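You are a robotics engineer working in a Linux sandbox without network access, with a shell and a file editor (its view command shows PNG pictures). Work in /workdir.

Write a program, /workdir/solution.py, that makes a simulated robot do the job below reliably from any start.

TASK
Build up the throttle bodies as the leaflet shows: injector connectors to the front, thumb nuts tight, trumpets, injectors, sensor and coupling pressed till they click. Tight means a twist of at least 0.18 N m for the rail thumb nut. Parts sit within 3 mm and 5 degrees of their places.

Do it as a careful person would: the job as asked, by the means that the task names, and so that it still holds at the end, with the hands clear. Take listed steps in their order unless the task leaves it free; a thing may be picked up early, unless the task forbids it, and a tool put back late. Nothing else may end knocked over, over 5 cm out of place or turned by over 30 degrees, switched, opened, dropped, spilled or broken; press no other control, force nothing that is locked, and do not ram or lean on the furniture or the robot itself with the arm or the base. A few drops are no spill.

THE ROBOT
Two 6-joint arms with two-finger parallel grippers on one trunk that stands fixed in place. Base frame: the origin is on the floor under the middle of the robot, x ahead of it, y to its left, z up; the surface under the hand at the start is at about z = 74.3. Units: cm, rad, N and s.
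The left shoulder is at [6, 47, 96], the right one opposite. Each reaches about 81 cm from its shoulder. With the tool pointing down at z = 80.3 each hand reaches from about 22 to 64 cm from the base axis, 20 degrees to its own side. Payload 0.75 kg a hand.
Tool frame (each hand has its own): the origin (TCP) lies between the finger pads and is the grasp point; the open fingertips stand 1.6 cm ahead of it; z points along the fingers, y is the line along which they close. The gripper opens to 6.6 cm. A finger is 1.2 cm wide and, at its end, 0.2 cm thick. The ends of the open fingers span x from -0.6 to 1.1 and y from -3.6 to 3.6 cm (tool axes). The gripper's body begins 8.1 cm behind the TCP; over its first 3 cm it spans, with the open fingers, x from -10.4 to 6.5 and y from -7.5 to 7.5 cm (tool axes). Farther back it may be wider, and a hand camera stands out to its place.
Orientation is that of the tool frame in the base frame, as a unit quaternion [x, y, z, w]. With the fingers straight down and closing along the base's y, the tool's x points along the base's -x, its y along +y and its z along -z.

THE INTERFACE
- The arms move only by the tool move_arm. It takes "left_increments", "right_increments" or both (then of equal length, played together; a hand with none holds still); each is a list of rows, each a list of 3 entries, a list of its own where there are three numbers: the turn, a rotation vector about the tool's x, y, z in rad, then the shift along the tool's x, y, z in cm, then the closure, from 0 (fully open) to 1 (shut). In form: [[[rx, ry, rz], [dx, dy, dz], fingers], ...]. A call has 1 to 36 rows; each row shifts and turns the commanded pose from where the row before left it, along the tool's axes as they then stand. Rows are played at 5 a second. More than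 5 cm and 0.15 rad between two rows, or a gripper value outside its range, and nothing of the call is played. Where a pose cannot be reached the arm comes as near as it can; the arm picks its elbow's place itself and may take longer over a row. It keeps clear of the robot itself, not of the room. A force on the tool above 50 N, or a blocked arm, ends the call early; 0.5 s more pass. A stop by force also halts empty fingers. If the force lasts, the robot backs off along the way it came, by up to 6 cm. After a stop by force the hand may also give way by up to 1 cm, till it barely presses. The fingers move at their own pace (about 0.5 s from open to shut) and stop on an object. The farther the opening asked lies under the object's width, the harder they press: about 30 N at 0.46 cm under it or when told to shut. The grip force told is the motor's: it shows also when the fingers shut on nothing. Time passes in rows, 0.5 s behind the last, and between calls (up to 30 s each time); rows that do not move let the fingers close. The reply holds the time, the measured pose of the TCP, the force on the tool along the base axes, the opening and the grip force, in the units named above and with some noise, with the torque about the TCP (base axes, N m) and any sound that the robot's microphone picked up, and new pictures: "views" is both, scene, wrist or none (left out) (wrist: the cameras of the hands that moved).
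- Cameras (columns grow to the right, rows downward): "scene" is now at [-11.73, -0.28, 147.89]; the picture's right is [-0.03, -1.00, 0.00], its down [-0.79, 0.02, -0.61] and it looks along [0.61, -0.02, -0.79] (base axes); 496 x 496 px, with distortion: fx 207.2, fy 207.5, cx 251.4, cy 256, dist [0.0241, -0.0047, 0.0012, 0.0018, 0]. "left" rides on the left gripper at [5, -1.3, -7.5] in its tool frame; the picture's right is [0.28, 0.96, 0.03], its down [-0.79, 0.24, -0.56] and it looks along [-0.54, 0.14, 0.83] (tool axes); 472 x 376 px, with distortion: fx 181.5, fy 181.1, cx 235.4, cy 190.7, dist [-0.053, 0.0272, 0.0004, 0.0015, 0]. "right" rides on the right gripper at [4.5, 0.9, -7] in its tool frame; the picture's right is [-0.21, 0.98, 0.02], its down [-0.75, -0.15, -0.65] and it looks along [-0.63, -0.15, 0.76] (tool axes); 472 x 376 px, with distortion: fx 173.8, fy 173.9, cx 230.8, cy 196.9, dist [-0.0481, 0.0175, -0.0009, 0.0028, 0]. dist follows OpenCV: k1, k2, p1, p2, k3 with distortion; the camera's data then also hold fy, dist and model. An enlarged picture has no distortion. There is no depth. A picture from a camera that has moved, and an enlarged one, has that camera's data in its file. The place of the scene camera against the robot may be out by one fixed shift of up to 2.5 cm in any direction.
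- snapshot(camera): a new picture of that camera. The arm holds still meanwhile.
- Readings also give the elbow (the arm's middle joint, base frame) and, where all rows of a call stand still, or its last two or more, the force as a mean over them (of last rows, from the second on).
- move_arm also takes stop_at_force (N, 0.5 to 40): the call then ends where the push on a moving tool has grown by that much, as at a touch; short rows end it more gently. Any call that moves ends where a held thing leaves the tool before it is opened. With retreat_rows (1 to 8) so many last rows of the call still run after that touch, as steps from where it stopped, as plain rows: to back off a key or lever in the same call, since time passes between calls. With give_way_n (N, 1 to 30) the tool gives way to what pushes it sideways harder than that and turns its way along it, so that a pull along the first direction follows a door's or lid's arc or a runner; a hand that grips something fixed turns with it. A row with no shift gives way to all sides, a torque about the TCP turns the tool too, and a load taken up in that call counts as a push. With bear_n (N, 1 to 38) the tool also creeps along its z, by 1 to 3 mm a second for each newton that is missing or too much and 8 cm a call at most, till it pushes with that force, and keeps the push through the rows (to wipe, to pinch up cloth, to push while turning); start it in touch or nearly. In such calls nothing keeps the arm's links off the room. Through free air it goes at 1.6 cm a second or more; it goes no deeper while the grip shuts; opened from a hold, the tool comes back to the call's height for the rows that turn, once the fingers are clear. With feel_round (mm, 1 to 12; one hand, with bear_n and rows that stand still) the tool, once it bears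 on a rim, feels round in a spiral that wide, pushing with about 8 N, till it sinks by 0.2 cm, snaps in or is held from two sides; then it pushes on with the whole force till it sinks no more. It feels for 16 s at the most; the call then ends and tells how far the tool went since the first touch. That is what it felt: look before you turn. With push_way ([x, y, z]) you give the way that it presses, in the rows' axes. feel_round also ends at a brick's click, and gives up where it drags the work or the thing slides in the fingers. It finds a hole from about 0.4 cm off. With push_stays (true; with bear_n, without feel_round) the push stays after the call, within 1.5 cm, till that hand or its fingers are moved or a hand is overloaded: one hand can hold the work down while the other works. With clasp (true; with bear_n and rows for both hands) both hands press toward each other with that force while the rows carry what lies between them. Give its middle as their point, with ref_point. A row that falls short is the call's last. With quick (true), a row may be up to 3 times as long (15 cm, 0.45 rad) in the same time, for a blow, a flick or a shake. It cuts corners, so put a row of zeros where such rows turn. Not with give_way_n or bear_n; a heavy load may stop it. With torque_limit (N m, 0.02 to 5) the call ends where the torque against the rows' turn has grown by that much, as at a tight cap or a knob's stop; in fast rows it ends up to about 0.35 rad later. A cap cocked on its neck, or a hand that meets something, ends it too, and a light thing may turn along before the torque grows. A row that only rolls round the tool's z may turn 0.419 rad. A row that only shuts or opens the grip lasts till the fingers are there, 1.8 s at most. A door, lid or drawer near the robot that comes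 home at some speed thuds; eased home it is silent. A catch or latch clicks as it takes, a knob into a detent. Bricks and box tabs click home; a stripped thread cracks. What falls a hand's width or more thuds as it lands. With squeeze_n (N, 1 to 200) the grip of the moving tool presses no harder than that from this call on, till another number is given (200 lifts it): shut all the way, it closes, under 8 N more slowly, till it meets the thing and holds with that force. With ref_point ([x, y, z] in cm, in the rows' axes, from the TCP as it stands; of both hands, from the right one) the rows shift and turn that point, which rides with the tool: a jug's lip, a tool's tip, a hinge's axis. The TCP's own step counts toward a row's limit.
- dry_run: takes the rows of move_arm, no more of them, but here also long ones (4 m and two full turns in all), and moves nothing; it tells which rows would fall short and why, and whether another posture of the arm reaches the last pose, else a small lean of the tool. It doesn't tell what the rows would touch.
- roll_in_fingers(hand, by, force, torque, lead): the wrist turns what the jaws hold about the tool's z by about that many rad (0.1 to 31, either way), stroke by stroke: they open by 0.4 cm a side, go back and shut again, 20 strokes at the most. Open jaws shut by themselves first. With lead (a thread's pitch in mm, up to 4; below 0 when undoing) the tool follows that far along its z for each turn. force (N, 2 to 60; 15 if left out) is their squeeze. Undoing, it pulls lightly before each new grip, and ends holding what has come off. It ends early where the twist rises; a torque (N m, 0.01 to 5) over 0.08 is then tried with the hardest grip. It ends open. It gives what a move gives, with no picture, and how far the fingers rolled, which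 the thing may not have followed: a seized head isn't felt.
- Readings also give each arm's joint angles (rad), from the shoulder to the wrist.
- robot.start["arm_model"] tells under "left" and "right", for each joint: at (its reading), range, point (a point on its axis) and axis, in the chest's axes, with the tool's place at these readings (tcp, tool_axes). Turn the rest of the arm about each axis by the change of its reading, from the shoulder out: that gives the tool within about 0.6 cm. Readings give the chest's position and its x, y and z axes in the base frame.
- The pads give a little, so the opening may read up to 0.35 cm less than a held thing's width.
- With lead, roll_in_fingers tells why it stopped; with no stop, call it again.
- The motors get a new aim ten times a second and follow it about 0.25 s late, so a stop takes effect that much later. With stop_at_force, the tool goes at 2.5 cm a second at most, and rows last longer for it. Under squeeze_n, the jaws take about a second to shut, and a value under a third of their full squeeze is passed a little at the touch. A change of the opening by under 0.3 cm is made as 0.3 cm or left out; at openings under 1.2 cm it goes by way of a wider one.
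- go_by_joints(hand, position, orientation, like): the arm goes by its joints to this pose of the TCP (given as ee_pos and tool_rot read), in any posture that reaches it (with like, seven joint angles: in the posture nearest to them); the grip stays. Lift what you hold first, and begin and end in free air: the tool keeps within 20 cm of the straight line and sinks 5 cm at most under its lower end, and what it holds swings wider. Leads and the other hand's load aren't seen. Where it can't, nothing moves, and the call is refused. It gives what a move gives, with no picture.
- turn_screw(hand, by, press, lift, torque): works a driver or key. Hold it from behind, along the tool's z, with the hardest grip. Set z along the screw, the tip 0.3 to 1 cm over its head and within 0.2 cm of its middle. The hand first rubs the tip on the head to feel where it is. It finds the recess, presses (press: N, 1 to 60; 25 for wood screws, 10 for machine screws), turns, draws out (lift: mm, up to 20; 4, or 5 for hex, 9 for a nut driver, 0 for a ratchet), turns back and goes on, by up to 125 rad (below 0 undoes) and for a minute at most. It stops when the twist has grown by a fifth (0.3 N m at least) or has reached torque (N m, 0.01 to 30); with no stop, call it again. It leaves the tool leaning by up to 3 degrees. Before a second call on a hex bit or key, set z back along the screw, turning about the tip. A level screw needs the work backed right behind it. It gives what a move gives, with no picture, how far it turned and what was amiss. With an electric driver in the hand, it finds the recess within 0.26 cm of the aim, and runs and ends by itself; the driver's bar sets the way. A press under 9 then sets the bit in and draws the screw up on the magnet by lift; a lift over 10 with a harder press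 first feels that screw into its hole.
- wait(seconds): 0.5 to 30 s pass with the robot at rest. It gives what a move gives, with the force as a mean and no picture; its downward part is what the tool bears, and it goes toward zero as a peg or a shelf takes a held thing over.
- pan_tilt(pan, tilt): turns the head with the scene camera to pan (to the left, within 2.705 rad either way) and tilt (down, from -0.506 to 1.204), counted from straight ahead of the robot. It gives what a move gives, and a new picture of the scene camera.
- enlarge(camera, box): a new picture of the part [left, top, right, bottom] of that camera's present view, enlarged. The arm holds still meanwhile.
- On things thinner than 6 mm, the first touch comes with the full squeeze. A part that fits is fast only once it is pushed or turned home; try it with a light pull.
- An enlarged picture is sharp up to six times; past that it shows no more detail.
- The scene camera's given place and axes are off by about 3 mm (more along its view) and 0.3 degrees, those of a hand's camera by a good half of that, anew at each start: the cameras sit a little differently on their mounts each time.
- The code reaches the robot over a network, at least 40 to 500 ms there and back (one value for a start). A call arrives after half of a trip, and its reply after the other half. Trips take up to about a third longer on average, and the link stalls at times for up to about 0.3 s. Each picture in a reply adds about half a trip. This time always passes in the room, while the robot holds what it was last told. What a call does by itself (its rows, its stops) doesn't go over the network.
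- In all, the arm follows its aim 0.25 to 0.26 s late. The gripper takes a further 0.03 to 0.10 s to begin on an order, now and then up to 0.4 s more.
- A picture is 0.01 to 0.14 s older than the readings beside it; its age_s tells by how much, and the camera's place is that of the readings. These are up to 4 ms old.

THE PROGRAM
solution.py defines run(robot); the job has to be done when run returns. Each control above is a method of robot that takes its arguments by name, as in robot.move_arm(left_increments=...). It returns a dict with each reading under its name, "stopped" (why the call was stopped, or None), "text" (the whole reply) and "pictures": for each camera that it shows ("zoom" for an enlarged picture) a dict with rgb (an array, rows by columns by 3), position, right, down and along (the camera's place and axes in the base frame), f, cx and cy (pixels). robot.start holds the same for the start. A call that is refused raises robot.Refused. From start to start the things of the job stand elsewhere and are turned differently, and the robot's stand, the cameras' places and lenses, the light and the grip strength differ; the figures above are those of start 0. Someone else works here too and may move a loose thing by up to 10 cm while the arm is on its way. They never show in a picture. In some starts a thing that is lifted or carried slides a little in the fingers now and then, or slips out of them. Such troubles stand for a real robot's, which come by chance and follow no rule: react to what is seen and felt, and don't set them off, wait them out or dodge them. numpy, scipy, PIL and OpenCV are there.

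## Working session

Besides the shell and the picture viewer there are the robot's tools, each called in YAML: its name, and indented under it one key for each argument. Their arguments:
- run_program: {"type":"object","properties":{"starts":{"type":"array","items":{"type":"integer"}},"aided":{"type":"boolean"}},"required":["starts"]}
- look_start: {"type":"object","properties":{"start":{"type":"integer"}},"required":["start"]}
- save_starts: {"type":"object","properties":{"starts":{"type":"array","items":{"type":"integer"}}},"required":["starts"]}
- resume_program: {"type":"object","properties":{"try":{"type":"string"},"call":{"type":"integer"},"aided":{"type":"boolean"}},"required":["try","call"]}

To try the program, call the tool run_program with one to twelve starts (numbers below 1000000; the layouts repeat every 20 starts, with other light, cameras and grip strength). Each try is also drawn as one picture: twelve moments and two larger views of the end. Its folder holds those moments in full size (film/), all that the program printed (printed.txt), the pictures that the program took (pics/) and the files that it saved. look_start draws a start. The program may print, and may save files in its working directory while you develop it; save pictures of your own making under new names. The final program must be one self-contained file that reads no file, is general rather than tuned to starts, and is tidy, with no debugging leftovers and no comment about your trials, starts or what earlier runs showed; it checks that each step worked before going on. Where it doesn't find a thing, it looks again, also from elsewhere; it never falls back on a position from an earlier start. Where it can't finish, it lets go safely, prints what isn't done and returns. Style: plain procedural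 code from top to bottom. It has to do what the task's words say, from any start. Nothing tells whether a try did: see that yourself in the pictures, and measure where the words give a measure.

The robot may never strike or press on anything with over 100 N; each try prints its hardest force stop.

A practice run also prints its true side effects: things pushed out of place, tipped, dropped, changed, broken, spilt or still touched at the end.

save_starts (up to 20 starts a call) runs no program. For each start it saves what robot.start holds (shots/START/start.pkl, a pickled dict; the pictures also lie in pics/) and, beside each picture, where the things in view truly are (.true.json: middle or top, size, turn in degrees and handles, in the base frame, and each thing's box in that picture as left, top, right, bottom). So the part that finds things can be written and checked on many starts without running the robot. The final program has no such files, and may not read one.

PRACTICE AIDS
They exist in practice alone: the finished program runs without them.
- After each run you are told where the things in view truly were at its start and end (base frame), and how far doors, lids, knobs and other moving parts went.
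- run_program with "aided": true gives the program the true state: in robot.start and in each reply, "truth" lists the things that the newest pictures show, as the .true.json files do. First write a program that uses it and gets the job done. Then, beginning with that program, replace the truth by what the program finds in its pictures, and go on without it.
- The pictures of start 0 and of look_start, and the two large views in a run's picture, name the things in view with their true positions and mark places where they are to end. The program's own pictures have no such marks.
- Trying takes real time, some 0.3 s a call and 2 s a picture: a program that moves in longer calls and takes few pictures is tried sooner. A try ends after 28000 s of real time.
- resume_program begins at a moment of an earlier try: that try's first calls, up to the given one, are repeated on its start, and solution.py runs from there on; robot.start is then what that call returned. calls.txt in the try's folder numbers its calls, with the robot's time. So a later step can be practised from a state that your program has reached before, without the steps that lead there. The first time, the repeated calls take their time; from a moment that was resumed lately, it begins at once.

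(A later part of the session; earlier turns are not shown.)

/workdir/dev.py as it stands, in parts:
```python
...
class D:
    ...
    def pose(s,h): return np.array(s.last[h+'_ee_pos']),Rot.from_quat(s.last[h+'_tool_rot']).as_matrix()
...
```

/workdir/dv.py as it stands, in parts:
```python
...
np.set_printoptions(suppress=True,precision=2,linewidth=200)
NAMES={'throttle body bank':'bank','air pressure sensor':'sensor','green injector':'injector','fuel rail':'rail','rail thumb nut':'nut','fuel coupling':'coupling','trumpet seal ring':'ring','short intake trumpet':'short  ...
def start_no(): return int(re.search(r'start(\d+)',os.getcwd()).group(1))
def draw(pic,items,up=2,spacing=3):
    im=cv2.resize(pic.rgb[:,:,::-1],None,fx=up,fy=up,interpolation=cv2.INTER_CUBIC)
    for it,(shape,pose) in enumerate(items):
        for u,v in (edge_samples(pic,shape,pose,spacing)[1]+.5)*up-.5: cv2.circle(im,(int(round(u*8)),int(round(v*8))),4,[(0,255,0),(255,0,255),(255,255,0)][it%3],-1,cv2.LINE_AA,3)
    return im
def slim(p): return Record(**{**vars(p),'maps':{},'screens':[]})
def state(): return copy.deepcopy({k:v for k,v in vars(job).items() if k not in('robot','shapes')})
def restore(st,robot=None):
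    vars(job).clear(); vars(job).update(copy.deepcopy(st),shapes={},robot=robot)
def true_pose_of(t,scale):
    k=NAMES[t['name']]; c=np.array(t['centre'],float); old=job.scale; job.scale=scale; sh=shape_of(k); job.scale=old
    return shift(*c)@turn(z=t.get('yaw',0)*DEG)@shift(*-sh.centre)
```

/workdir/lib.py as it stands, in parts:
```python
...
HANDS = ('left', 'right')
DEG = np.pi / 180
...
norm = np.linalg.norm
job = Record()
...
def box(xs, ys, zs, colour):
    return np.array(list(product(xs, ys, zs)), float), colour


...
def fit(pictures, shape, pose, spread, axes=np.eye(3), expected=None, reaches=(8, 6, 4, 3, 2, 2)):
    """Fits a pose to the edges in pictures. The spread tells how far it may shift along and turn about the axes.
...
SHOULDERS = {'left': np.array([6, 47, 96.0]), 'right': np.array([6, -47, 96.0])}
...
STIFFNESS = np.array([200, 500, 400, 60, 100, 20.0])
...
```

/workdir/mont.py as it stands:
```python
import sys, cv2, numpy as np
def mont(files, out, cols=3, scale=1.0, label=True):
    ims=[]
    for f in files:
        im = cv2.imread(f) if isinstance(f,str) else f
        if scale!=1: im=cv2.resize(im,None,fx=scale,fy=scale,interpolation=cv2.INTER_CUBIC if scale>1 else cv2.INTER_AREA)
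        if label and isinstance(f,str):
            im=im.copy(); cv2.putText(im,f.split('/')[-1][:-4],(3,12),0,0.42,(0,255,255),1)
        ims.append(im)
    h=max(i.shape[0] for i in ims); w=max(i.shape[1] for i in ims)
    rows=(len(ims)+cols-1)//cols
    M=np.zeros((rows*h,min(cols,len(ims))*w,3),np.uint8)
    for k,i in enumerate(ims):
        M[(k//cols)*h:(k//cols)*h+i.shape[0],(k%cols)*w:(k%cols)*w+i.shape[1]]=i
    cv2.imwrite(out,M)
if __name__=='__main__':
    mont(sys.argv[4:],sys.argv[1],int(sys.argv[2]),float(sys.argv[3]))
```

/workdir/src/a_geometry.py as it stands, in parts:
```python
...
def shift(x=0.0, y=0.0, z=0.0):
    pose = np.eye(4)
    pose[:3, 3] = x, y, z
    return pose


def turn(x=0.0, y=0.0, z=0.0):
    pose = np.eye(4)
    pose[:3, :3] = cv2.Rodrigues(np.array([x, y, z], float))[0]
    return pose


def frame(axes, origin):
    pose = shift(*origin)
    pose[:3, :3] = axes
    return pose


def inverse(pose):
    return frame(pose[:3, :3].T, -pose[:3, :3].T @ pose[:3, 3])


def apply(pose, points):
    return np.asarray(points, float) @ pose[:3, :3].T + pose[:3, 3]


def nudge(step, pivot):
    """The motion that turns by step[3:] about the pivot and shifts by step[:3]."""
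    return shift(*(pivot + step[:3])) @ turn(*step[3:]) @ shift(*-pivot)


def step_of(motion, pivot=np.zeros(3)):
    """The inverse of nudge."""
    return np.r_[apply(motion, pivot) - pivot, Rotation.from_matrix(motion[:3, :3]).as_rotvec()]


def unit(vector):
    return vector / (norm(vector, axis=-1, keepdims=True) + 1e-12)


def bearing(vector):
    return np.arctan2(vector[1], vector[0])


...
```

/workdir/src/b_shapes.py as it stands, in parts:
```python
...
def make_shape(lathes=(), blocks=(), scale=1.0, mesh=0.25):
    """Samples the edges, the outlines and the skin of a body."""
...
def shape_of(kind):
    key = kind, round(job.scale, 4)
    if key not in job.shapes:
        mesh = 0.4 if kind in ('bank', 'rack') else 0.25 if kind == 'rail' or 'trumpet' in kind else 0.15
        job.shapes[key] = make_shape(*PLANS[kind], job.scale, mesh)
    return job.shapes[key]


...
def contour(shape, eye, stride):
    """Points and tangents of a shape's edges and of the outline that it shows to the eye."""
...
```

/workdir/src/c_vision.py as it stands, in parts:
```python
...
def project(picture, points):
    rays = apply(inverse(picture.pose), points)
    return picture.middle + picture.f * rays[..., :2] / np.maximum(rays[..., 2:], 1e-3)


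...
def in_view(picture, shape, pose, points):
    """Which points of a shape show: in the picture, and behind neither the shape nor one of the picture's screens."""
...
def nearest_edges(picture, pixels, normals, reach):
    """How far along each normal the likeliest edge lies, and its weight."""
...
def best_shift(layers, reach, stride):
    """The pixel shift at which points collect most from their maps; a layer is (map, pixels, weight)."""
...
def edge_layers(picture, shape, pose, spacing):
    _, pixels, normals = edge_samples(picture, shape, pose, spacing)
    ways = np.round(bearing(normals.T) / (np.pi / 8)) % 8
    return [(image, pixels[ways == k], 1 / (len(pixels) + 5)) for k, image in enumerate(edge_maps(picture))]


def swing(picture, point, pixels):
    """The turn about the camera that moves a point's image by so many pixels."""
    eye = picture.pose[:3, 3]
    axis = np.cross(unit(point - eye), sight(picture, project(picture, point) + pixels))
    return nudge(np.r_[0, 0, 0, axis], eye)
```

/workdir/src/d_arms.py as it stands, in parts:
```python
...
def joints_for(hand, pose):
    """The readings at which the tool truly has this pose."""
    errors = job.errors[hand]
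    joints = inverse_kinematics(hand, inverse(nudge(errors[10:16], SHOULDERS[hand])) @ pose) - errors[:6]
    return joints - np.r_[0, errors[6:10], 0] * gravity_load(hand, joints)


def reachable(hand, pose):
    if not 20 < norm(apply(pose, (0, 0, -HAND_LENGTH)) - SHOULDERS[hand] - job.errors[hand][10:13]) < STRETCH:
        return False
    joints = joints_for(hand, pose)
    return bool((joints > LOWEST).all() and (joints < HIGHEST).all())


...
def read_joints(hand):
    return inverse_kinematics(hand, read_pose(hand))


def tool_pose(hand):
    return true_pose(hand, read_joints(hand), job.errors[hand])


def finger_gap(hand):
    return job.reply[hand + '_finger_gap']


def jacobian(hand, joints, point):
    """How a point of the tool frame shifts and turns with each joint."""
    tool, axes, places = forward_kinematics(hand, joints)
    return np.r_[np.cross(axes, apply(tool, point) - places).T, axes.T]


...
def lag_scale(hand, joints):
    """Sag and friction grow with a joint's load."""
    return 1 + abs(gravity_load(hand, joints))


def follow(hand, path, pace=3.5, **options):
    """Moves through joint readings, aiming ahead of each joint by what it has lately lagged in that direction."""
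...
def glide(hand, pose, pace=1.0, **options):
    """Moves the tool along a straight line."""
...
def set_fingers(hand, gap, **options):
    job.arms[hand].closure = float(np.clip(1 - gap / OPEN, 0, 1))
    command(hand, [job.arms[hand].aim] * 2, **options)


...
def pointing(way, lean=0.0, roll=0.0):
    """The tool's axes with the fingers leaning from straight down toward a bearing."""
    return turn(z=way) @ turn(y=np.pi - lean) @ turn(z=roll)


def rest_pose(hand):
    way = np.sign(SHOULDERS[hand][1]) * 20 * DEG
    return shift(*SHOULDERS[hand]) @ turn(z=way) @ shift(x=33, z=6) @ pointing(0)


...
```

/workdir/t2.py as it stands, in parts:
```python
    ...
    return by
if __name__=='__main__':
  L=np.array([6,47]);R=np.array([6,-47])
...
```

```bash
cd /workdir && cat > solution.py <<'E'
import sys; sys.path.insert(0,'/workdir')
from dv import *
def run(robot):
    st=start_no(); o=pickle.load(open(f'/workdir/runs/009_start{st}/out.pkl','rb')); restore(o['state'],robot); job.reply=robot.start
    out=dict(pics=[],moves=[],press=[]); z0=lib.zoom; c0=lib.command
    def z(*a,tag='',**k):
        p=z0(*a,**k); out['pics'].append((tag,slim(p),dict(job.reply,pictures=None))); return p
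    def c(h,aims,*a,**k):
        try: c0(h,aims,*a,**k)
        finally: out['moves'].append((h,job.arms[h].aim.copy(),read_joints(h),job.arms[h].ways.copy(),job.reply.get(h+'_mean force'),job.reply[h+'_torque']))
    lib.zoom=z; lib.command=c
    b=o['bank']; off=job.bank.pose[:3,3]-[*b['centre'][:2],b['foot_top_z'][0]]
    def rest(h): follow(h,[joints_for(h,rest_pose(h))])
    def via(h,T):
        a,q=read_joints(h),joints_for(h,T); up=lambda q:q-[0,.2,0,0,0,0]
        follow(h,[up(a),up(q),q])
    try:
        for h in HANDS:
            done=set()
            for t in o['truth']:
                k=NAMES.get(t['name'])
                if k in (None,'bank') or k in done or (h=='left')!=(t['centre'][1]>10): continue
                if st==0 and k not in('coupling','nut','rail','injector','sensor'): continue
                done.add(k); P=np.array(t['centre'])+off; T0=shift(*off)@true_pose_of(t,job.scale)
                z('scene',P,5,tag=(k,T0))
                for lean,da,d in ((0,0,9),(25,0,9),(30,60,9),(35,-60,10),(55,25,15),(50,-35,15)):
                    T=shift(*P)@pointing(bearing(P-SHOULDERS[h])+da*DEG,lean*DEG)@shift(x=-1,z=-d)
                    if reachable(h,T):
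                        via(h,T); z(h,P,shape_of(k).radius+.3,tag=(k,T0))
                        if k=='rail': z(h,P,2.5,tag=(k,T0)); z(h,apply(T0,(11.5,0,1)),2.5,tag=(k,T0))
            rest(h)
        if st==18:
            for h,P in (('left',(48,52)),('right',(40,-22))):
                T=shift(*P,job.table+2.0)@pointing(bearing(P-SHOULDERS[h][:2])); set_fingers(h,0); via(h,shift(z=3)@T); glide(h,shift(z=-.4)@T)
                q=read_joints(h); a0=job.arms[h].aim.copy(); J=jacobian(h,q,(0,0,1.6))[:3]/100
                for F in [(0,0,-5),(0,0,-10),(0,0,-15),(0,0,-20),(0,0,-25),(0,4,-25),(0,8,-25),(0,0,-25),(0,-4,-25),(0,-8,-25),(0,0,-25),(4,0,-25),(8,0,-25),(0,0,-25),(-4,0,-25),(-8,0,-25),(0,0,-25),(0,0,-10),(0,0,0)]:
                    c(h,[a0+J.T@F/STIFFNESS]*5); out['press'].append(out['moves'][-1])
                    print(F,out['moves'][-1][4],out['moves'][-1][5],step_of(tool_pose(h)@inverse(T),apply(T,(0,0,1.6)))*[1,1,1,57,57,57],((job.arms[h].aim-read_joints(h))*1000).round())
                glide(h,shift(z=8)@T); set_fingers(h,6.6); rest(h)
            h='left'; P=apply(job.bank.pose,np.array([-11.5,-3.4,5.5])*job.scale); T=shift(*P)@pointing(bearing(P-SHOULDERS[h]),25*DEG)
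            set_fingers(h,3.5); via(h,T@shift(z=-8)); glide(h,T); set_fingers(h,0); print('gap',finger_gap(h))
            for i in range(1,7):
                glide(h,shift(-2.5*i,.5*i)@T); print(job.reply['left_contact_force'],tool_pose(h)[:3,3]-P)
            set_fingers(h,3.5); glide(h,tool_pose(h)@shift(z=-9)); rest(h); z('scene',job.bank.pose[:3,3],30,tag='end')
    finally:
        out['state']=state(); pickle.dump(out,open('out.pkl','wb'))
E
tail -2 runs/009_start18/calls.txt | cut -c1-150
```

```text
48 92.7 s enlarge
49 96.9 s move_arm
```

resume_program:
  try: "009_start18"
  call: 49
  aided: true

```text
start 18: the program crashed; ended at 527 s after 165 calls; force stops 0; side effects: none; picture: runs/010_start18/film.png
truly, at the start (base frame, cm): trumpet seal ring middle [36.2, -4.8, 73.6]; trumpet seal ring middle [31.4, -38.0, 73.6]; trumpet seal ring middle [68.7, -22.9, 73.6]; fuel rail middle [32.9, 37.2, 74.8], turned -180.0 degrees; short intake trumpet middle [59.7, -36.3, 75.2], turned 104.0 degrees; green injector middle [54.9, 27.4, 76.5], turned -84.0 degrees; long intake trumpet middle [56.3, -51.1, 76.3], turned 95.0 degrees; green injector middle [55.4, 22.6, 76.5], turned -84.0 degrees; short intake trumpet middle [54.6, -28.5, 75.2], turned -63.0 degrees; green injector middle [55.9, 17.8, 76.5], turned -84.0 degrees; air pressure sensor middle [55.0, 32.2, 75.9], turned -84.0 degrees; fuel coupling middle [40.7, 29.9, 74.1], turned 44.0 degrees; rail thumb nut middle [34.6, 15.2, 74.0], turned 48.0 degrees; rail thumb nut middle [44.6, 13.6, 74.0], turned 116.0 degrees; throttle body bank middle [52.6, -5.7, 78.4], turned -61.0 degrees
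truly, at the end (base frame, cm): trumpet seal ring middle [36.2, -4.8, 73.6]; trumpet seal ring middle [31.4, -38.0, 73.6]; trumpet seal ring middle [68.7, -22.9, 73.6]; fuel rail middle [32.9, 37.2, 74.8], turned -180.0 degrees; short intake trumpet middle [59.7, -36.3, 75.2], turned 104.0 degrees; green injector middle [54.9, 27.4, 76.5], turned -84.0 degrees; long intake trumpet middle [56.3, -51.1, 76.3], turned 95.0 degrees; green injector middle [55.4, 22.6, 76.5], turned -84.0 degrees; short intake trumpet middle [54.6, -28.5, 75.2], turned -63.0 degrees; green injector middle [55.9, 17.8, 76.5], turned -84.0 degrees; air pressure sensor middle [55.0, 32.2, 75.9], turned -84.0 degrees; fuel coupling middle [40.7, 29.9, 74.1], turned 44.0 degrees; rail thumb nut middle [34.6, 15.2, 74.0], turned 48.0 degrees; rail thumb nut middle [44.6, 13.6, 74.0], turned 116.0 degrees; throttle body bank middle [48.3, -4.0, 78.4], turned -56.0 degrees
5.  31.   2. -10. -18.   3.]
(0, -8, -25) [-10.65, -0.83, 24.42] [0.21, 0.05, -0.12] [-0.41 -0.04 -0.1  -0.09  0.93 -0.08] [-13.  33.   4. -15. -14.   1.]
(0, 0, -25) [-11.04, -7.63, 25.67] [-0.15, 0.15, 0.01] [-0.4  -0.02 -0.11  0.02  0.95 -0.09] [  2.  30.  -1.  -2. -24.   3.]
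(4, 0, -25) [-17.72, -11.33, 27.92] [0.07, 0.07, 0.0] [-0.39 -0.03 -0.11  0.02  0.95 -0.09] [ -3.  29.  -4.  -9. -31.   4.]
(8, 0, -25) [-19.64, -8.61, 29.31] [-0.21, 0.49, -0.06] [-0.38 -0.02 -0.11 -0.2   0.91 -0.08] [ -9.  26.  -5. -11. -39.  -2.]
(0, 0, -25) [-14.79, -10.34, 33.0] [0.06, 0.0, -0.01] [-0.38 -0.04 -0.11 -0.18  0.8  -0.09] [  0.  30.  -1.   4. -23.  -3.]
(-4, 0, -25) [-8.09, -8.09, 33.0] [0.15, -0.06, -0.02] [-0.39 -0.04 -0.11  0.02  0.95 -0.09] [  7.  32.   3.   4. -18.   4.]
(-8, 0, -25) [-1.37, -6.74, 29.78] [-0.11, 0.08, -0.07] [-0.39 -0.03 -0.1   0.02  0.95 -0.09] [ 12.  33.   6.  11. -11.   4.]
(0, 0, -25) [-7.89, -7.06, 25.72] [-0.1, 0.12, -0.01] [-0.39 -0.03 -0.11  0.02  0.95 -0.09] [  2.  30.  -0.  -2. -24.   4.]
(0, 0, -10) [-10.4, -8.06, 23.23] [-0.15, 0.11, 0.01] [-0.39 -0.03 -0.11 -0.09  0.93 -0.08] [  1.  17.  -7.  -3. -24.   1.]
(0, 0, 0) [-13.71, -9.66, 20.73] [-0.02, -0.01, -0.05] [-0.39 -0.02 -0.12 -0.2   0.91 -0.08] [  0.   7. -12.  -3. -24.  -2.]
gap 1.35
[14.1, -13.5, -10.9] [-2.01  0.79 -0.19]
[15.0, -11.5, -10.5] [-4.06  1.31 -0.02]
Traceback (most recent call last):
  File "solution.py", line 43, in run
    glide(h,shift(-2.5*i,.5*i)@T); print(job.reply['left_contact_force'],tool_pose(h)[:3,3]-P)
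    ~~~~~^^^^^^^^^^^^^^^^^^^^^^^^
  File "/workdir/lib.py", line 521, in glide
    follow(hand, np.clip(path, LOWEST - 0.1, HIGHEST + 0.02), **options)
    ~~~~~~^^^^^^^^^^^^^^^^^^^^^^^^^^^^^^^^^^^^^^^^^^^^^^^^^^^^^^^^^^^^^^
  File "/workdir/lib.py", line 510, in follow
    command(hand, aims + aims[-1:], pace, **options)
    ~~~~~~~^^^^^^^^^^^^^^^^^^^^^^^^^^^^^^^^^^^^^^^^^
  File "solution.py", line 9, in c
    try: c0(h,aims,*a,**k)
         ~~^^^^^^^^^^^^^^^
  File "/workdir/lib.py", line 489, in command
    raise Trouble(f"the {hand} arm was stopped: {job.reply['stopped'] or 'out of reach'}")
lib.Trouble: the left arm was stopped: stopped in row 5 (left hand): the held thing left the tool; the commanded pose is now the measured one
```

resume_program:
  try: "009_start0"
  call: 49
  aided: true

```text
start 0: the program ran to its end; ended at 289 s after 85 calls; force stops 0; side effects: none; picture: runs/011_start0/film.png
truly, at the start (base frame, cm): trumpet seal ring middle [40.7, 5.3, 74.6]; trumpet seal ring middle [24.9, -37.9, 74.6]; trumpet seal ring middle [32.3, -4.1, 74.6]; fuel rail middle [56.9, 43.4, 75.9], turned 64.0 degrees; short intake trumpet middle [62.2, -26.8, 76.3], turned -129.0 degrees; green injector middle [63.2, 29.1, 77.5], turned -96.0 degrees; long intake trumpet middle [63.3, -36.7, 77.3], turned 50.0 degrees; green injector middle [62.7, 24.4, 77.5], turned -96.0 degrees; short intake trumpet middle [51.6, -32.9, 76.3], turned 64.0 degrees; green injector middle [62.2, 19.7, 77.5], turned -96.0 degrees; air pressure sensor middle [64.2, 33.8, 76.9], turned -96.0 degrees; fuel coupling middle [42.2, 16.5, 76.0], turned 89.0 degrees; rail thumb nut middle [54.9, 24.4, 75.0], turned 119.0 degrees; rail thumb nut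 middle [45.1, 25.2, 75.0], turned 102.0 degrees; throttle body bank middle [53.4, -1.1, 79.4], turned -125.0 degrees
truly, at the end (base frame, cm): trumpet seal ring middle [40.7, 5.3, 74.6]; trumpet seal ring middle [24.9, -37.9, 74.6]; trumpet seal ring middle [32.3, -4.1, 74.6]; fuel rail middle [56.9, 43.4, 75.9], turned 64.0 degrees; short intake trumpet middle [62.2, -26.8, 76.3], turned -129.0 degrees; green injector middle [63.2, 29.1, 77.5], turned -96.0 degrees; long intake trumpet middle [63.3, -36.7, 77.3], turned 50.0 degrees; green injector middle [62.7, 24.4, 77.5], turned -96.0 degrees; short intake trumpet middle [51.6, -32.9, 76.3], turned 64.0 degrees; green injector middle [62.2, 19.7, 77.5], turned -96.0 degrees; air pressure sensor middle [64.2, 33.8, 76.9], turned -96.0 degrees; fuel coupling middle [42.2, 16.5, 76.0], turned 89.0 degrees; rail thumb nut middle [54.9, 24.4, 75.0], turned 119.0 degrees; rail thumb nut middle [45.1, 25.2, 75.0], turned 102.0 degrees
```

```bash
cd /workdir && head -19 runs/010_start18/printed.txt; cat > t22.py <<'E'
from dv import *
ims=[]
for run in ('010_start18','011_start0'):
    o=pickle.load(open(f'runs/{run}/out.pkl','rb')); restore(o['state'])
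    print(run,[(i,t[0][:4]) for i,(t,p,r) in enumerate(o['pics'])])
    M=o['moves']
    for h in HANDS:
        D=np.array([np.r_[(m[1]-m[2])/lag_scale(h,m[2])*1000,m[3]] for m in M if m[0]==h and not any(m is x for x in o['press'])])
        if len(D): 
          for w in (0,1): print(h,w,np.array([np.median(D[D[:,6+j]==w,j]) for j in range(6)]),np.array([np.std(D[D[:,6+j]==w,j]) for j in range(6)]))
E
python3 t22.py 2>&1 | grep -v -i warn
```

```text
(0, 0, -5) [-3.12, 0.93, 20.1] [-0.06, 0.42, 0.0] [-0.25  0.02 -0.25 -0.08  0.34  0.06] [ -4.  15.  -3.   4. -10.  -5.]
(0, 0, -10) [-2.91, 0.6, 23.24] [-0.1, 0.47, 0.01] [-0.24  0.04 -0.27  0.05  0.24  0.07] [-3. 19. -1.  0. -6. -2.]
(0, 0, -15) [-5.77, 0.96, 23.98] [0.04, 0.2, -0.04] [-0.25  0.02 -0.27 -0.19  0.22  0.18] [-5. 24.  1.  6. -5. -7.]
(0, 0, -20) [-0.64, 1.12, 26.17] [-0.09, 0.51, 0.03] [-0.24  0.03 -0.28 -0.08  0.35  0.18] [-4. 27.  6.  3. -8. -3.]
(0, 0, -25) [-1.28, 1.83, 26.25] [0.02, 0.1, -0.02] [-0.24  0.02 -0.28 -0.19  0.22  0.18] [-5. 32.  7.  5. -4. -7.]
(0, 4, -25) [0.3, -2.23, 25.31] [-0.08, 0.31, 0.02] [-0.25  0.05 -0.28 -0.19  0.22  0.18] [ 3. 32.  6. 14. -4. -7.]
(0, 8, -25) [-1.27, -5.23, 24.98] [-0.21, 0.27, 0.14] [-0.25  0.07 -0.29 -0.07  0.23  0.18] [12. 32.  6. 20. -5. -4.]
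(0, 0, -25) [-4.61, 0.32, 27.32] [0.05, 0.15, -0.03] [-0.25  0.03 -0.28 -0.19  0.22  0.18] [-5. 32.  7.  5. -4. -7.]
(0, -4, -25) [-2.97, 3.77, 29.12] [-0.04, 0.43, -0.01] [-0.25  0.03 -0.29 -0.19  0.22  0.18] [-13.  32.   7.  -4.  -3.  -7.]
(0, -8, -25) [-3.09, 8.47, 28.11] [0.22, 0.15, -0.09] [-0.24 -0.01 -0.28 -0.19  0.22  0.18] [-21.  32.   7. -13.  -4.  -6.]
(0, 0, -25) [-0.06, 2.53, 25.13] [0.05, 0.37, -0.01] [-0.25  0.02 -0.27 -0.19  0.22  0.18] [-5. 32.  6.  5. -4. -7.]
(4, 0, -25) [-5.04, 1.12, 24.31] [-0.05, 0.5, 0.0] [-0.25  0.03 -0.27 -0.08  0.35  0.18] [ -5.  30.   4.   2. -16.  -3.]
(8, 0, -25) [-9.56, 1.18, 24.34] [0.07, 0.43, -0.05] [-0.25  0.02 -0.27 -0.19  0.22  0.18] [ -6.  29.  -2.   5. -21.  -7.]
(0, 0, -25) [0.66, 1.88, 28.54] [-0.09, 0.52, 0.01] [-0.25  0.03 -0.29  0.05  0.36  0.18] [-3. 31.  9. -1. -7.  0.]
(-4, 0, -25) [5.53, 2.34, 27.98] [-0.02, 0.31, -0.01] [-0.25  0.03 -0.29  0.05  0.36  0.18] [-2. 33. 13. -1.  2.  0.]
(-8, 0, -25) [7.64, 2.72, 26.98] [0.03, 0.05, -0.04] [-0.25  0.04 -0.29  0.05  0.36  0.18] [-1. 35. 17. -0. 10.  0.]
(0, 0, -25) [-0.96, 1.78, 23.94] [0.07, 0.06, -0.05] [-0.25  0.03 -0.28 -0.07  0.23  0.07] [-4. 32.  6.  2. -4. -5.]
(0, 0, -10) [-1.23, 1.27, 21.45] [-0.04, 0.47, 0.03] [-0.25  0.02 -0.26 -0.07  0.23  0.07] [-4. 20. -2.  3. -6. -5.]
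(0, 0, 0) [-9.17, 0.29, 15.53] [-0.04, -0.07, -0.07] [-0.27  0.02 -0.24  0.04  0.36  0.18] [ -2.  11.  -6.   1. -11.   1.]
  return _methods._mean(a, axis=axis, dtype=dtype,
  ret = ret.dtype.type(ret / rcount)
  ret = _var(a, axis=axis, dtype=dtype, out=out, ddof=ddof,
  arrmean = um.true_divide(arrmean, div, out=arrmean,
  ret = ret.dtype.type(ret / rcount)
010_start18 [(0, 'rail'), (1, 'rail'), (2, 'rail'), (3, 'rail'), (4, 'rail'), (5, 'rail'), (6, 'rail'), (7, 'rail'), (8, 'rail'), (9, 'rail'), (10, 'inje'), (11, 'inje'), (12, 'inje'), (13, 'inje'), (14, 'inje'), (15, 'inje'), (16, 'inje'), (17, 'sens'), (18, 'sens'), (19, 'sens'), (20, 'sens'), (21, 'sens'), (22, 'sens'), (23, 'sens'), (24, 'coup'), (25, 'coup'), (26, 'coup'), (27, 'coup'), (28, 'nut'), (29, 'nut'), (30, 'nut'), (31, 'nut'), (32, 'nut'), (33, 'ring'), (34, 'ring'), (35, 'ring'), (36, 'ring'), (37, 'ring'), (38, 'ring'), (39, 'ring'), (40, 'shor'), (41, 'shor'), (42, 'shor'), (43, 'shor'), (44, 'shor'), (45, 'shor'), (46, 'shor'), (47, 'long'), (48, 'long'), (49, 'long'), (50, 'long'), (51, 'long'), (52, 'long'), (53, 'long')]
left 0 [-3.05 -5.72 -3.91 -0.15  0.73  0.52] [4.48 2.14 1.35 5.36 3.85 8.49]
left 1 [-1.    0.1   0.32  2.36  2.    0.17] [4.97 0.88 1.4  6.11 3.46 8.85]
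right 0 [-1.45 -5.59 -2.21 -2.7  -0.86 -2.23] [2.43 0.35 1.22 7.51 6.09 4.12]
right 1 [-1.48 -0.11 -0.56  3.83 -1.32  0.77] [2.68 0.62 1.25 2.56 5.1  6.68]
011_start0 [(0, 'rail'), (1, 'rail'), (2, 'rail'), (3, 'rail'), (4, 'rail'), (5, 'rail'), (6, 'rail'), (7, 'rail'), (8, 'rail'), (9, 'rail'), (10, 'rail'), (11, 'rail'), (12, 'rail'), (13, 'rail'), (14, 'rail'), (15, 'rail'), (16, 'rail'), (17, 'rail'), (18, 'rail'), (19, 'inje'), (20, 'inje'), (21, 'inje'), (22, 'inje'), (23, 'inje'), (24, 'inje'), (25, 'sens'), (26, 'sens'), (27, 'sens'), (28, 'sens'), (29, 'sens'), (30, 'sens'), (31, 'coup'), (32, 'coup'), (33, 'coup'), (34, 'coup'), (35, 'coup'), (36, 'coup'), (37, 'coup'), (38, 'nut'), (39, 'nut'), (40, 'nut'), (41, 'nut'), (42, 'nut'), (43, 'nut'), (44, 'nut')]
left 0 [ 1.95 -5.58 -2.07 -1.81 -0.06  1.91] [1.86 0.   1.23 3.73 2.18 4.14]
left 1 [ 3.08 -0.96  1.02 -0.58  2.88 -2.14] [1.37 0.54 1.14 2.77 2.48 5.24]
right 0 [  nan -4.14   nan -5.49 -5.1    nan] [nan  0. nan  0.  0. nan]
right 1 [5.64  nan 0.65  nan  nan 6.37] [ 0. nan  0. nan nan  0.]
```

```bash
cd /workdir && cat > t23.py <<'E'
from dv import *
A=pickle.load(open('runs/010_start18/out.pkl','rb'))['pics']; B=pickle.load(open('runs/011_start0/out.pkl','rb'))['pics']
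mont([p[1].rgb[::-1,::-1,::-1] for p in (A[15],A[16],A[11],A[22],B[36],A[27],B[43],B[39],B[14],B[15],A[45],A[41])],'tmp/a.png',4,1)
E
rm -f tmp/a.png; python3 t23.py
```

```text
(no output)
```

View /workdir/tmp/a.png

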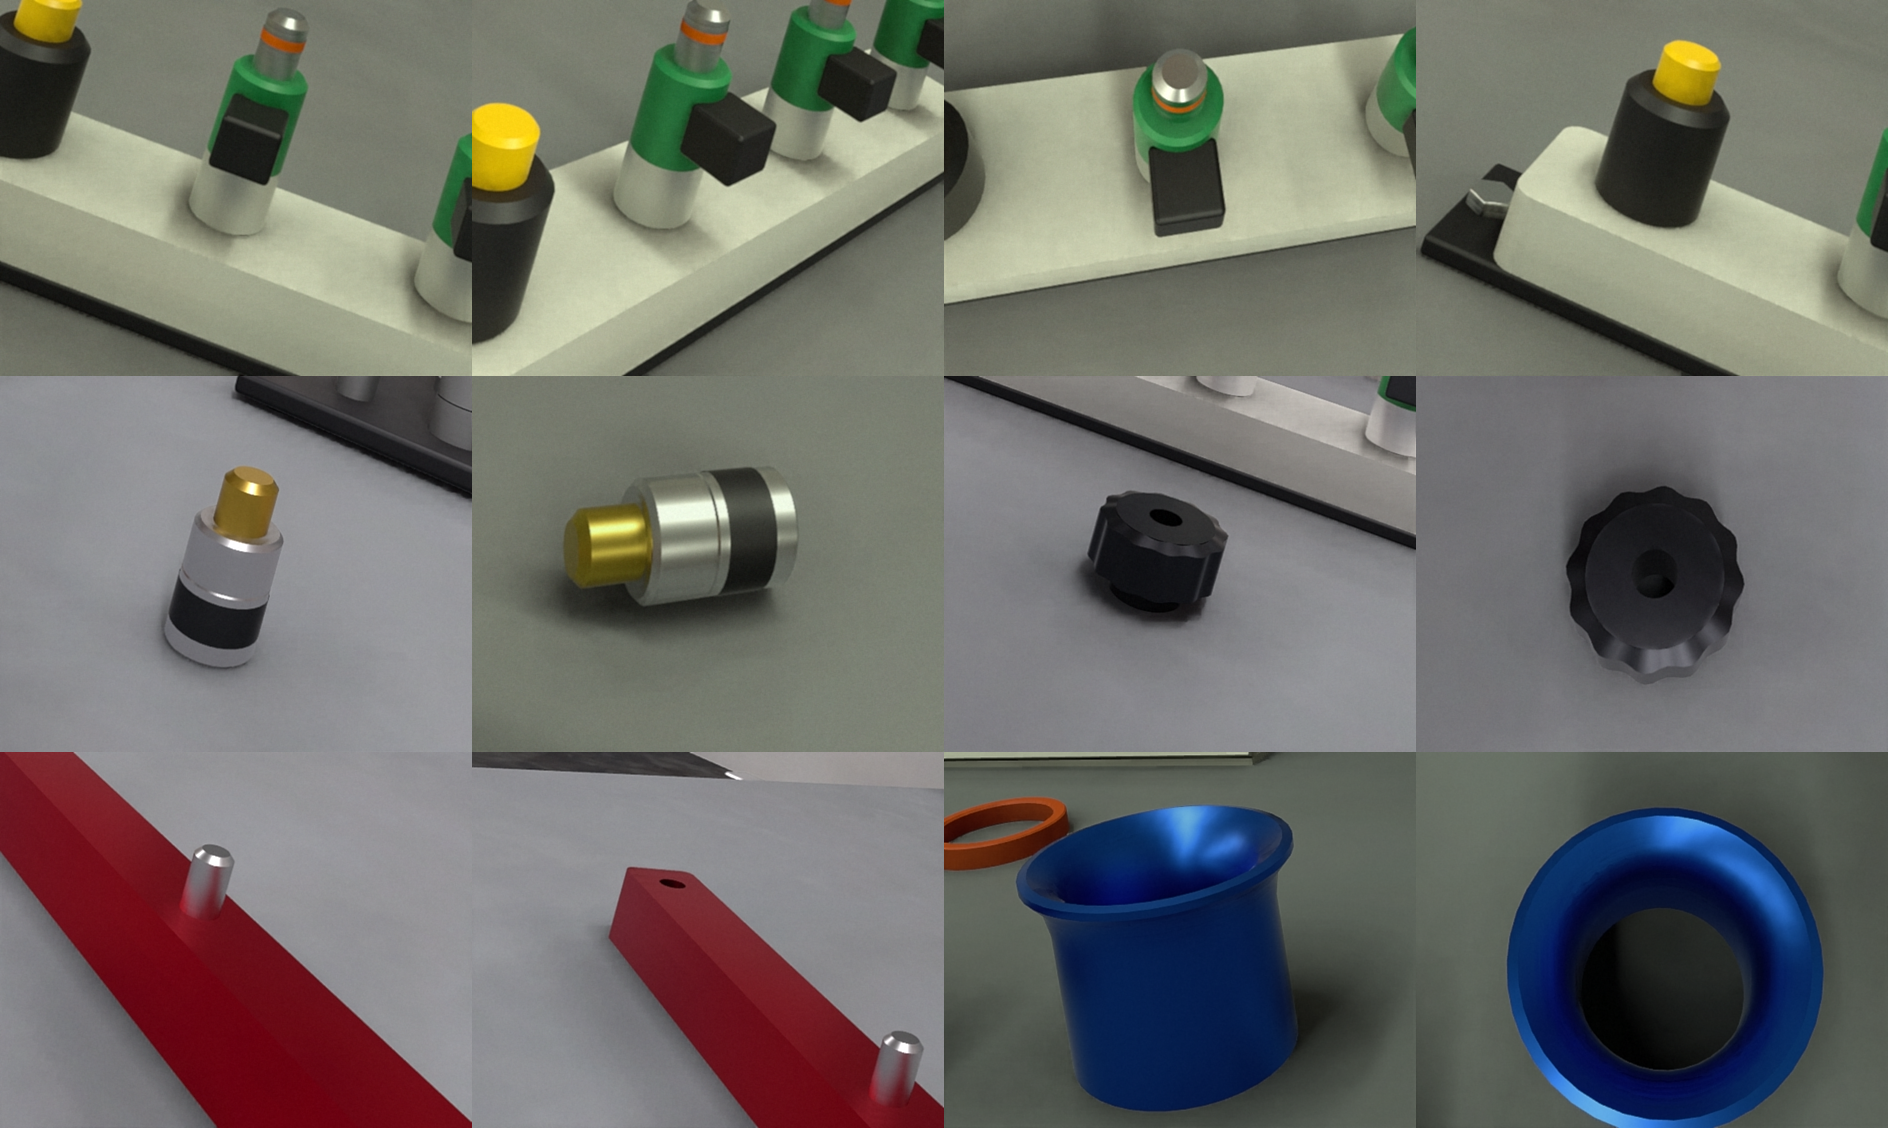

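```bash
cd /workdir && cat > ref.py <<'E'
from dv import *
fr0=lib.fractions
def shapes(build,p,free,scale,mesh):
    rec=[]
    def f(l,m): rec.append(fr0(l,m)); return rec[-1]
    lib.fractions=f; S=[make_shape(*build(Record(**p)),scale,mesh)]
    for k in free:
        it=iter(rec); lib.fractions=lambda l,m:next(it); S.append(make_shape(*build(Record(**{**p,k:p[k]+1e-4})),scale,mesh))
    lib.fractions=fr0; return S
def refine(views,build,p,free,mesh=.15,reaches=(10,8,6,5,4,3,3,2,2),spread=[.12,.12,.12,.005,.005,.02],first=True):
    for it,reach in enumerate(reaches):
        SS={s:shapes(build,p,free,s,mesh) for s in {v.s for v in views}}
        A=np.eye(len(free))*100; b=np.zeros(len(free)); Q=[]
        for v in views:
            S=SS[v.s]; pic=v.pic
            if it==0 and first:
                px,_=best_shift(edge_layers(pic,S[0],v.pose,4),45,2); v.pose=v.exp=swing(pic,apply(v.pose,S[0].centre),px)@v.pose; v.exp=frame(v.T0[:3,:3],v.pose[:3,3])
            v.pose,q,info=fit([pic],S[0],v.pose,spread,expected=v.exp,reaches=(reach,reach)); Q.append(q)
            eye=apply(inverse(v.pose),pic.pose[:3,3]); pixel=norm(eye-S[0].centre)/pic.f; st=max(1,round(9*pixel/mesh))
            P,T=contour(S[0],eye,st); W=apply(v.pose,P); uv=project(pic,W); run=project(pic,apply(v.pose,P+pixel*T))-uv
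            ok=in_view(pic,S[0],v.pose,P)&(norm(run,axis=1)>.25); W,uv,n=W[ok],uv[ok],unit(run[ok,::-1]*(1,-1))
            if len(W)<10: continue
            off,w=nearest_edges(pic,uv,n,reach); pv=apply(v.pose,S[0].centre); w=.3*w/(1+(off/(.35*reach))**2)**2
            J=np.stack([((project(pic,apply(nudge(e*1e-4,pv),W))-uv)*n).sum(1)/1e-4 for e in np.eye(6)],1)
            try: G=np.stack([((project(pic,apply(v.pose,contour(s,eye,st)[0][ok]))-uv)*n).sum(1)/1e-4 for s in S[1:]],1)
            except IndexError: continue
            Jw,Gw=J*w[:,None],G*w[:,None]; K=np.linalg.inv(J.T@Jw+np.diag(1/np.square(spread)))
            A+=G.T@Gw-Gw.T@J@K@J.T@Gw; b+=Gw.T@off
        d=np.linalg.solve(A,b); p={**p,**{k:p[k]+1.3*x for k,x in zip(free,d)}}
        for g in {v.g for v in views}:
            G=[v for v in views if v.g==g]; c=np.median([v.pose[:3,3] for v in G],0)
            for v in G: v.exp=frame(v.exp[:3,:3],c)
    print({k:round(float(x),2) for k,x in p.items()},np.array(Q)); return p,{s:S[0] for s,S in SS.items()}
B={
'sensor':(lambda p:([(0,0,[(0,0,'s'),(.35,0,'S'),(.35,1.2,'S'),(1.1,p.a,'k'),(1.1,p.b,'k'),(p.rc,p.c,'k'),(p.r,p.c,'k'),(p.r,4.1,'y'),(p.r-.1,4.2,'y'),(0,4.2,'y')])],[]),dict(a=1.2,b=3.1,rc=.9,c=3.3,r=.55)),
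'injector':(lambda p:([(0,0,[(0,0,'s'),(.35,0,'S'),(.35,1.2,'S'),(.8,p.a,'s'),(.8,p.b,'s'),(.8,p.c-.1,'g'),(.7,p.c,'g'),(p.r,p.c,'g'),(p.r,p.d,'s'),(p.r,p.e,'o'),(p.r,p.f,'s'),(p.rt,5.4,'s'),(0,5.4,'s')])],[box((-p.w,p.w),(p.y,-.6),(p.z0,p.z1),'k')]),dict(a=1.2,b=2.5,c=4.2,r=.42,d=4.75,e=4.95,f=5.25,rt=.28,w=.5,y=-1.9,z0=3.0,z1=4.0)),
'coupling':(lambda p:([(0,0,[(0,0,'s'),(.4,0,'k'),(.9,0,'s'),(.9,p.a,'s'),(.9,p.b,'k'),(.9,p.c,'s'),(p.rb,p.c+.1,'S'),(p.rb,p.d,'s'),(p.rd,p.e,'s'),(p.r,p.e,'s'),(p.r,p.f,'y'),(p.rt,3.4,'y'),(0,3.4,'y')])],[]),dict(a=.35,b=1.05,c=1.2,rb=.86,d=2.2,rd=.72,e=2.35,r=.5,f=3.25,rt=.36)),
'nut':(lambda p:([(0,0,[(p.h,0,'k'),(p.rc,0,'k'),(p.rc,p.a,'K'),(p.r,p.a,'k'),(p.r,p.b,'k'),(p.rt,1.5,'k'),(p.h,1.5,'k'),(p.h,0,'K')])],[]),dict(h=.3,rc=.75,a=.5,r=1.24,b=1.33,rt=1.0)),
'ring':(lambda p:([(0,0,[(p.a,0,'o'),(p.b,0,'o'),(p.b,p.h,'o'),(p.a,p.h,'o'),(p.a,0,'O')])],[]),dict(a=2.05,b=2.5,h=.65)),
'short trumpet':(lambda p:([(0,0,[(p.i,0,'b'),(p.r,0,'b'),(p.r,2.8,'B'),(p.r2,3.4,'B'),(p.r3,p.a,'B'),(2.8,p.a,'b'),(2.8,p.b,'B'),(p.rt,4,'b'),(p.i,3,'B'),(p.i,0,'B')])],[]),dict(i=2.05,r=2.35,r2=2.4,r3=2.6,a=3.8,b=3.92,rt=2.7)),
'long trumpet':(lambda p:([(0,0,[(p.i,0,'b'),(p.r,0,'b'),(p.r,5,'B'),(p.r2,5.6,'B'),(p.r3,p.a,'B'),(2.8,p.a,'b'),(2.8,p.b,'B'),(p.rt,6.2,'b'),(p.i,5.2,'B'),(p.i,0,'B')])],[]),dict(i=2.05,r=2.35,r2=2.4,r3=2.6,a=6.0,b=6.12,rt=2.7)),
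'rail':(lambda p:([(0,0,[(p.r,p.h,'s'),(p.r,p.a,'s'),(p.rt,3.2,'s'),(0,3.2,'s')])]+[(s*p.x,0,[(p.hr,p.h+.01,'k'),(0,p.h+.01,'k')]) for s in (1,-1)],[box((-12.8,12.8),(-1,1),(0,p.h),'r')]),dict(r=.35,h=2,a=3.1,rt=.25,x=11.5,hr=.38)),
}
if __name__=='__main__':
    import sys
    V={}
    for run,s in (('010_start18',1.0),('011_start0',.99)):
        o=pickle.load(open(f'runs/{run}/out.pkl','rb')); restore(o['state'])
        for (k,T0),p,r in o['pics']:
            if p.camera!='scene':
                if k=='coupling' and s==1: T0=T0@shift(z=1.7)@turn(y=np.pi/2)@shift(z=-1.7)
                if k in('sensor','injector'): p.screens=[(make_shape([],[box((-3,3),(-1.5,1.5),(-.6,1.1),'w')]),T0)]
                V.setdefault(k,[]).append(Record(pic=p,pose=T0,T0=T0,s=s,g=run))
    ims=[]
    for k in sys.argv[1:] or B:
        print(k); p,S=refine(V[k],*B[k],list(B[k][1]),mesh=.15 if k in('sensor','injector','coupling','nut') else .25)
        for v in V[k][-1:]+V[k][1:2]: ims.append(draw(v.pic,[(S[v.s],v.pose)],1,5)[::-1,::-1])
    mont(ims,'tmp/a.png',4)
E
rm -f tmp/a.png; time python3 ref.py
```

```text
sensorTraceback (most recent call last):
  File "/workdir/ref.py", line 56, in <module>
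    print(k); p,S=refine(V[k],*B[k],list(B[k][1]),mesh=.15 if k in('sensor','injector','coupling','nut') else .25)
                  ~~~~~~^^^^^^^^^^^^^^^^^^^^^^^^^^^^^^^^^^^^^^^^^^^^^^^^^^^^^^^^^^^^^^^^^^^^^^^^^^^^^^^^^^^^^^^^^^
  File "/workdir/ref.py", line 12, in refine
    SS={s:shapes(build,p,free,s,mesh) for s in {v.s for v in views}}
          ~~~~~~^^^^^^^^^^^^^^^^^^^^^
  File "/workdir/ref.py", line 8, in shapes
    it=iter(rec); lib.fractions=lambda l,m:next(it); S.append(make_shape(*build(Record(**{**p,k:p[k]+1e-4})),scale,mesh))
                                                              ~~~~~~~~~~^^^^^^^^^^^^^^^^^^^^^^^^^^^^^^^^^^^^^^^^^^^^^^^^
  File "/workdir/lib.py", line 100, in make_shape
    skin += [(x + r * c, y + r * s, z0 + u * (z1 - z0)) for c, s in circle(r, mesh)]
                                                                    ~~~~~~^^^^^^^^^
  File "/workdir/lib.py", line 127, in circle
    angles = 2 * np.pi * fractions(2 * np.pi * radius, mesh)
                         ~~~~~~~~~^^^^^^^^^^^^^^^^^^^^^^^^^^
  File "/workdir/ref.py", line 8, in <lambda>
    it=iter(rec); lib.fractions=lambda l,m:next(it); S.append(make_shape(*build(Record(**{**p,k:p[k]+1e-4})),scale,mesh))
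                                           ~~~~^^^^
StopIteration

real	0m0.474s
user	0m0.353s
sys	0m0.084s
```

View /workdir/tmp/a.png

```text
The path /workdir/tmp/a.png does not exist. Please provide a valid path.
```

```bash
cd /workdir && sed -i "s/(.35,1.2,'S')/(.35,p.a,'S')/g" ref.py && time python3 ref.py
```

```text
sensor
{'a': 1.21, 'b': 3.18, 'rc': 0.9, 'c': 3.39, 'r': 0.61} [0.83 0.74 0.78 0.83 0.76 0.83 0.77 0.76 0.81 0.66 0.83]
injector
{'a': 1.2, 'b': 2.47, 'c': 4.26, 'r': 0.46, 'd': 4.88, 'e': 5.03, 'f': 5.3, 'rt': 0.3, 'w': 0.58, 'y': -1.88, 'z0': 2.88, 'z1': 3.81} [0.69 0.41 0.35 0.4  0.39 0.65 0.43 0.27 0.42 0.23 0.41]
coupling
{'a': 0.37, 'b': 1.15, 'c': 1.15, 'rb': 0.9, 'd': 2.28, 'rd': 0.79, 'e': 2.39, 'r': 0.54, 'f': 3.23, 'rt': 0.39} [0.69 0.49 0.69 0.79 0.85 0.69 0.8  0.79 0.82]
nut
{'h': 0.33, 'rc': 0.75, 'a': 0.49, 'r': 1.28, 'b': 1.38, 'rt': 1.01} [0.52 0.57 0.56 0.64 0.51 0.49 0.55 0.52 0.6  0.63]
ring
{'a': 1.93, 'b': 2.38, 'h': 0.58} [0.16 0.24 0.25 0.21 0.33 0.22]
short trumpet
{'i': 1.83, 'r': 2.3, 'r2': 2.43, 'r3': 2.6, 'a': 3.87, 'b': 3.92, 'rt': 2.62} [0.3  0.21 0.6  0.57 0.68 0.52]
long trumpet
{'i': 1.77, 'r': 2.32, 'r2': 2.45, 'r3': 2.6, 'a': 5.98, 'b': 6.12, 'rt': 2.63} [0.6  0.22 0.66 0.66 0.58 0.59]
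rail
{'r': 0.41, 'h': 2.01, 'a': 3.09, 'rt': 0.29, 'x': 11.59, 'hr': 0.35} [0.69 0.88 0.72 0.67 0.68 0.75 0.87 0.83 0.82 0.57 0.56 0.75 0.81 0.87 0.9  0.6  0.06 0.97 0.86 0.26 0.87 0.71 0.74 0.86 0.78 0.9  0.86]
real	0m14.940s
user	0m13.926s
sys	0m0.912s
```

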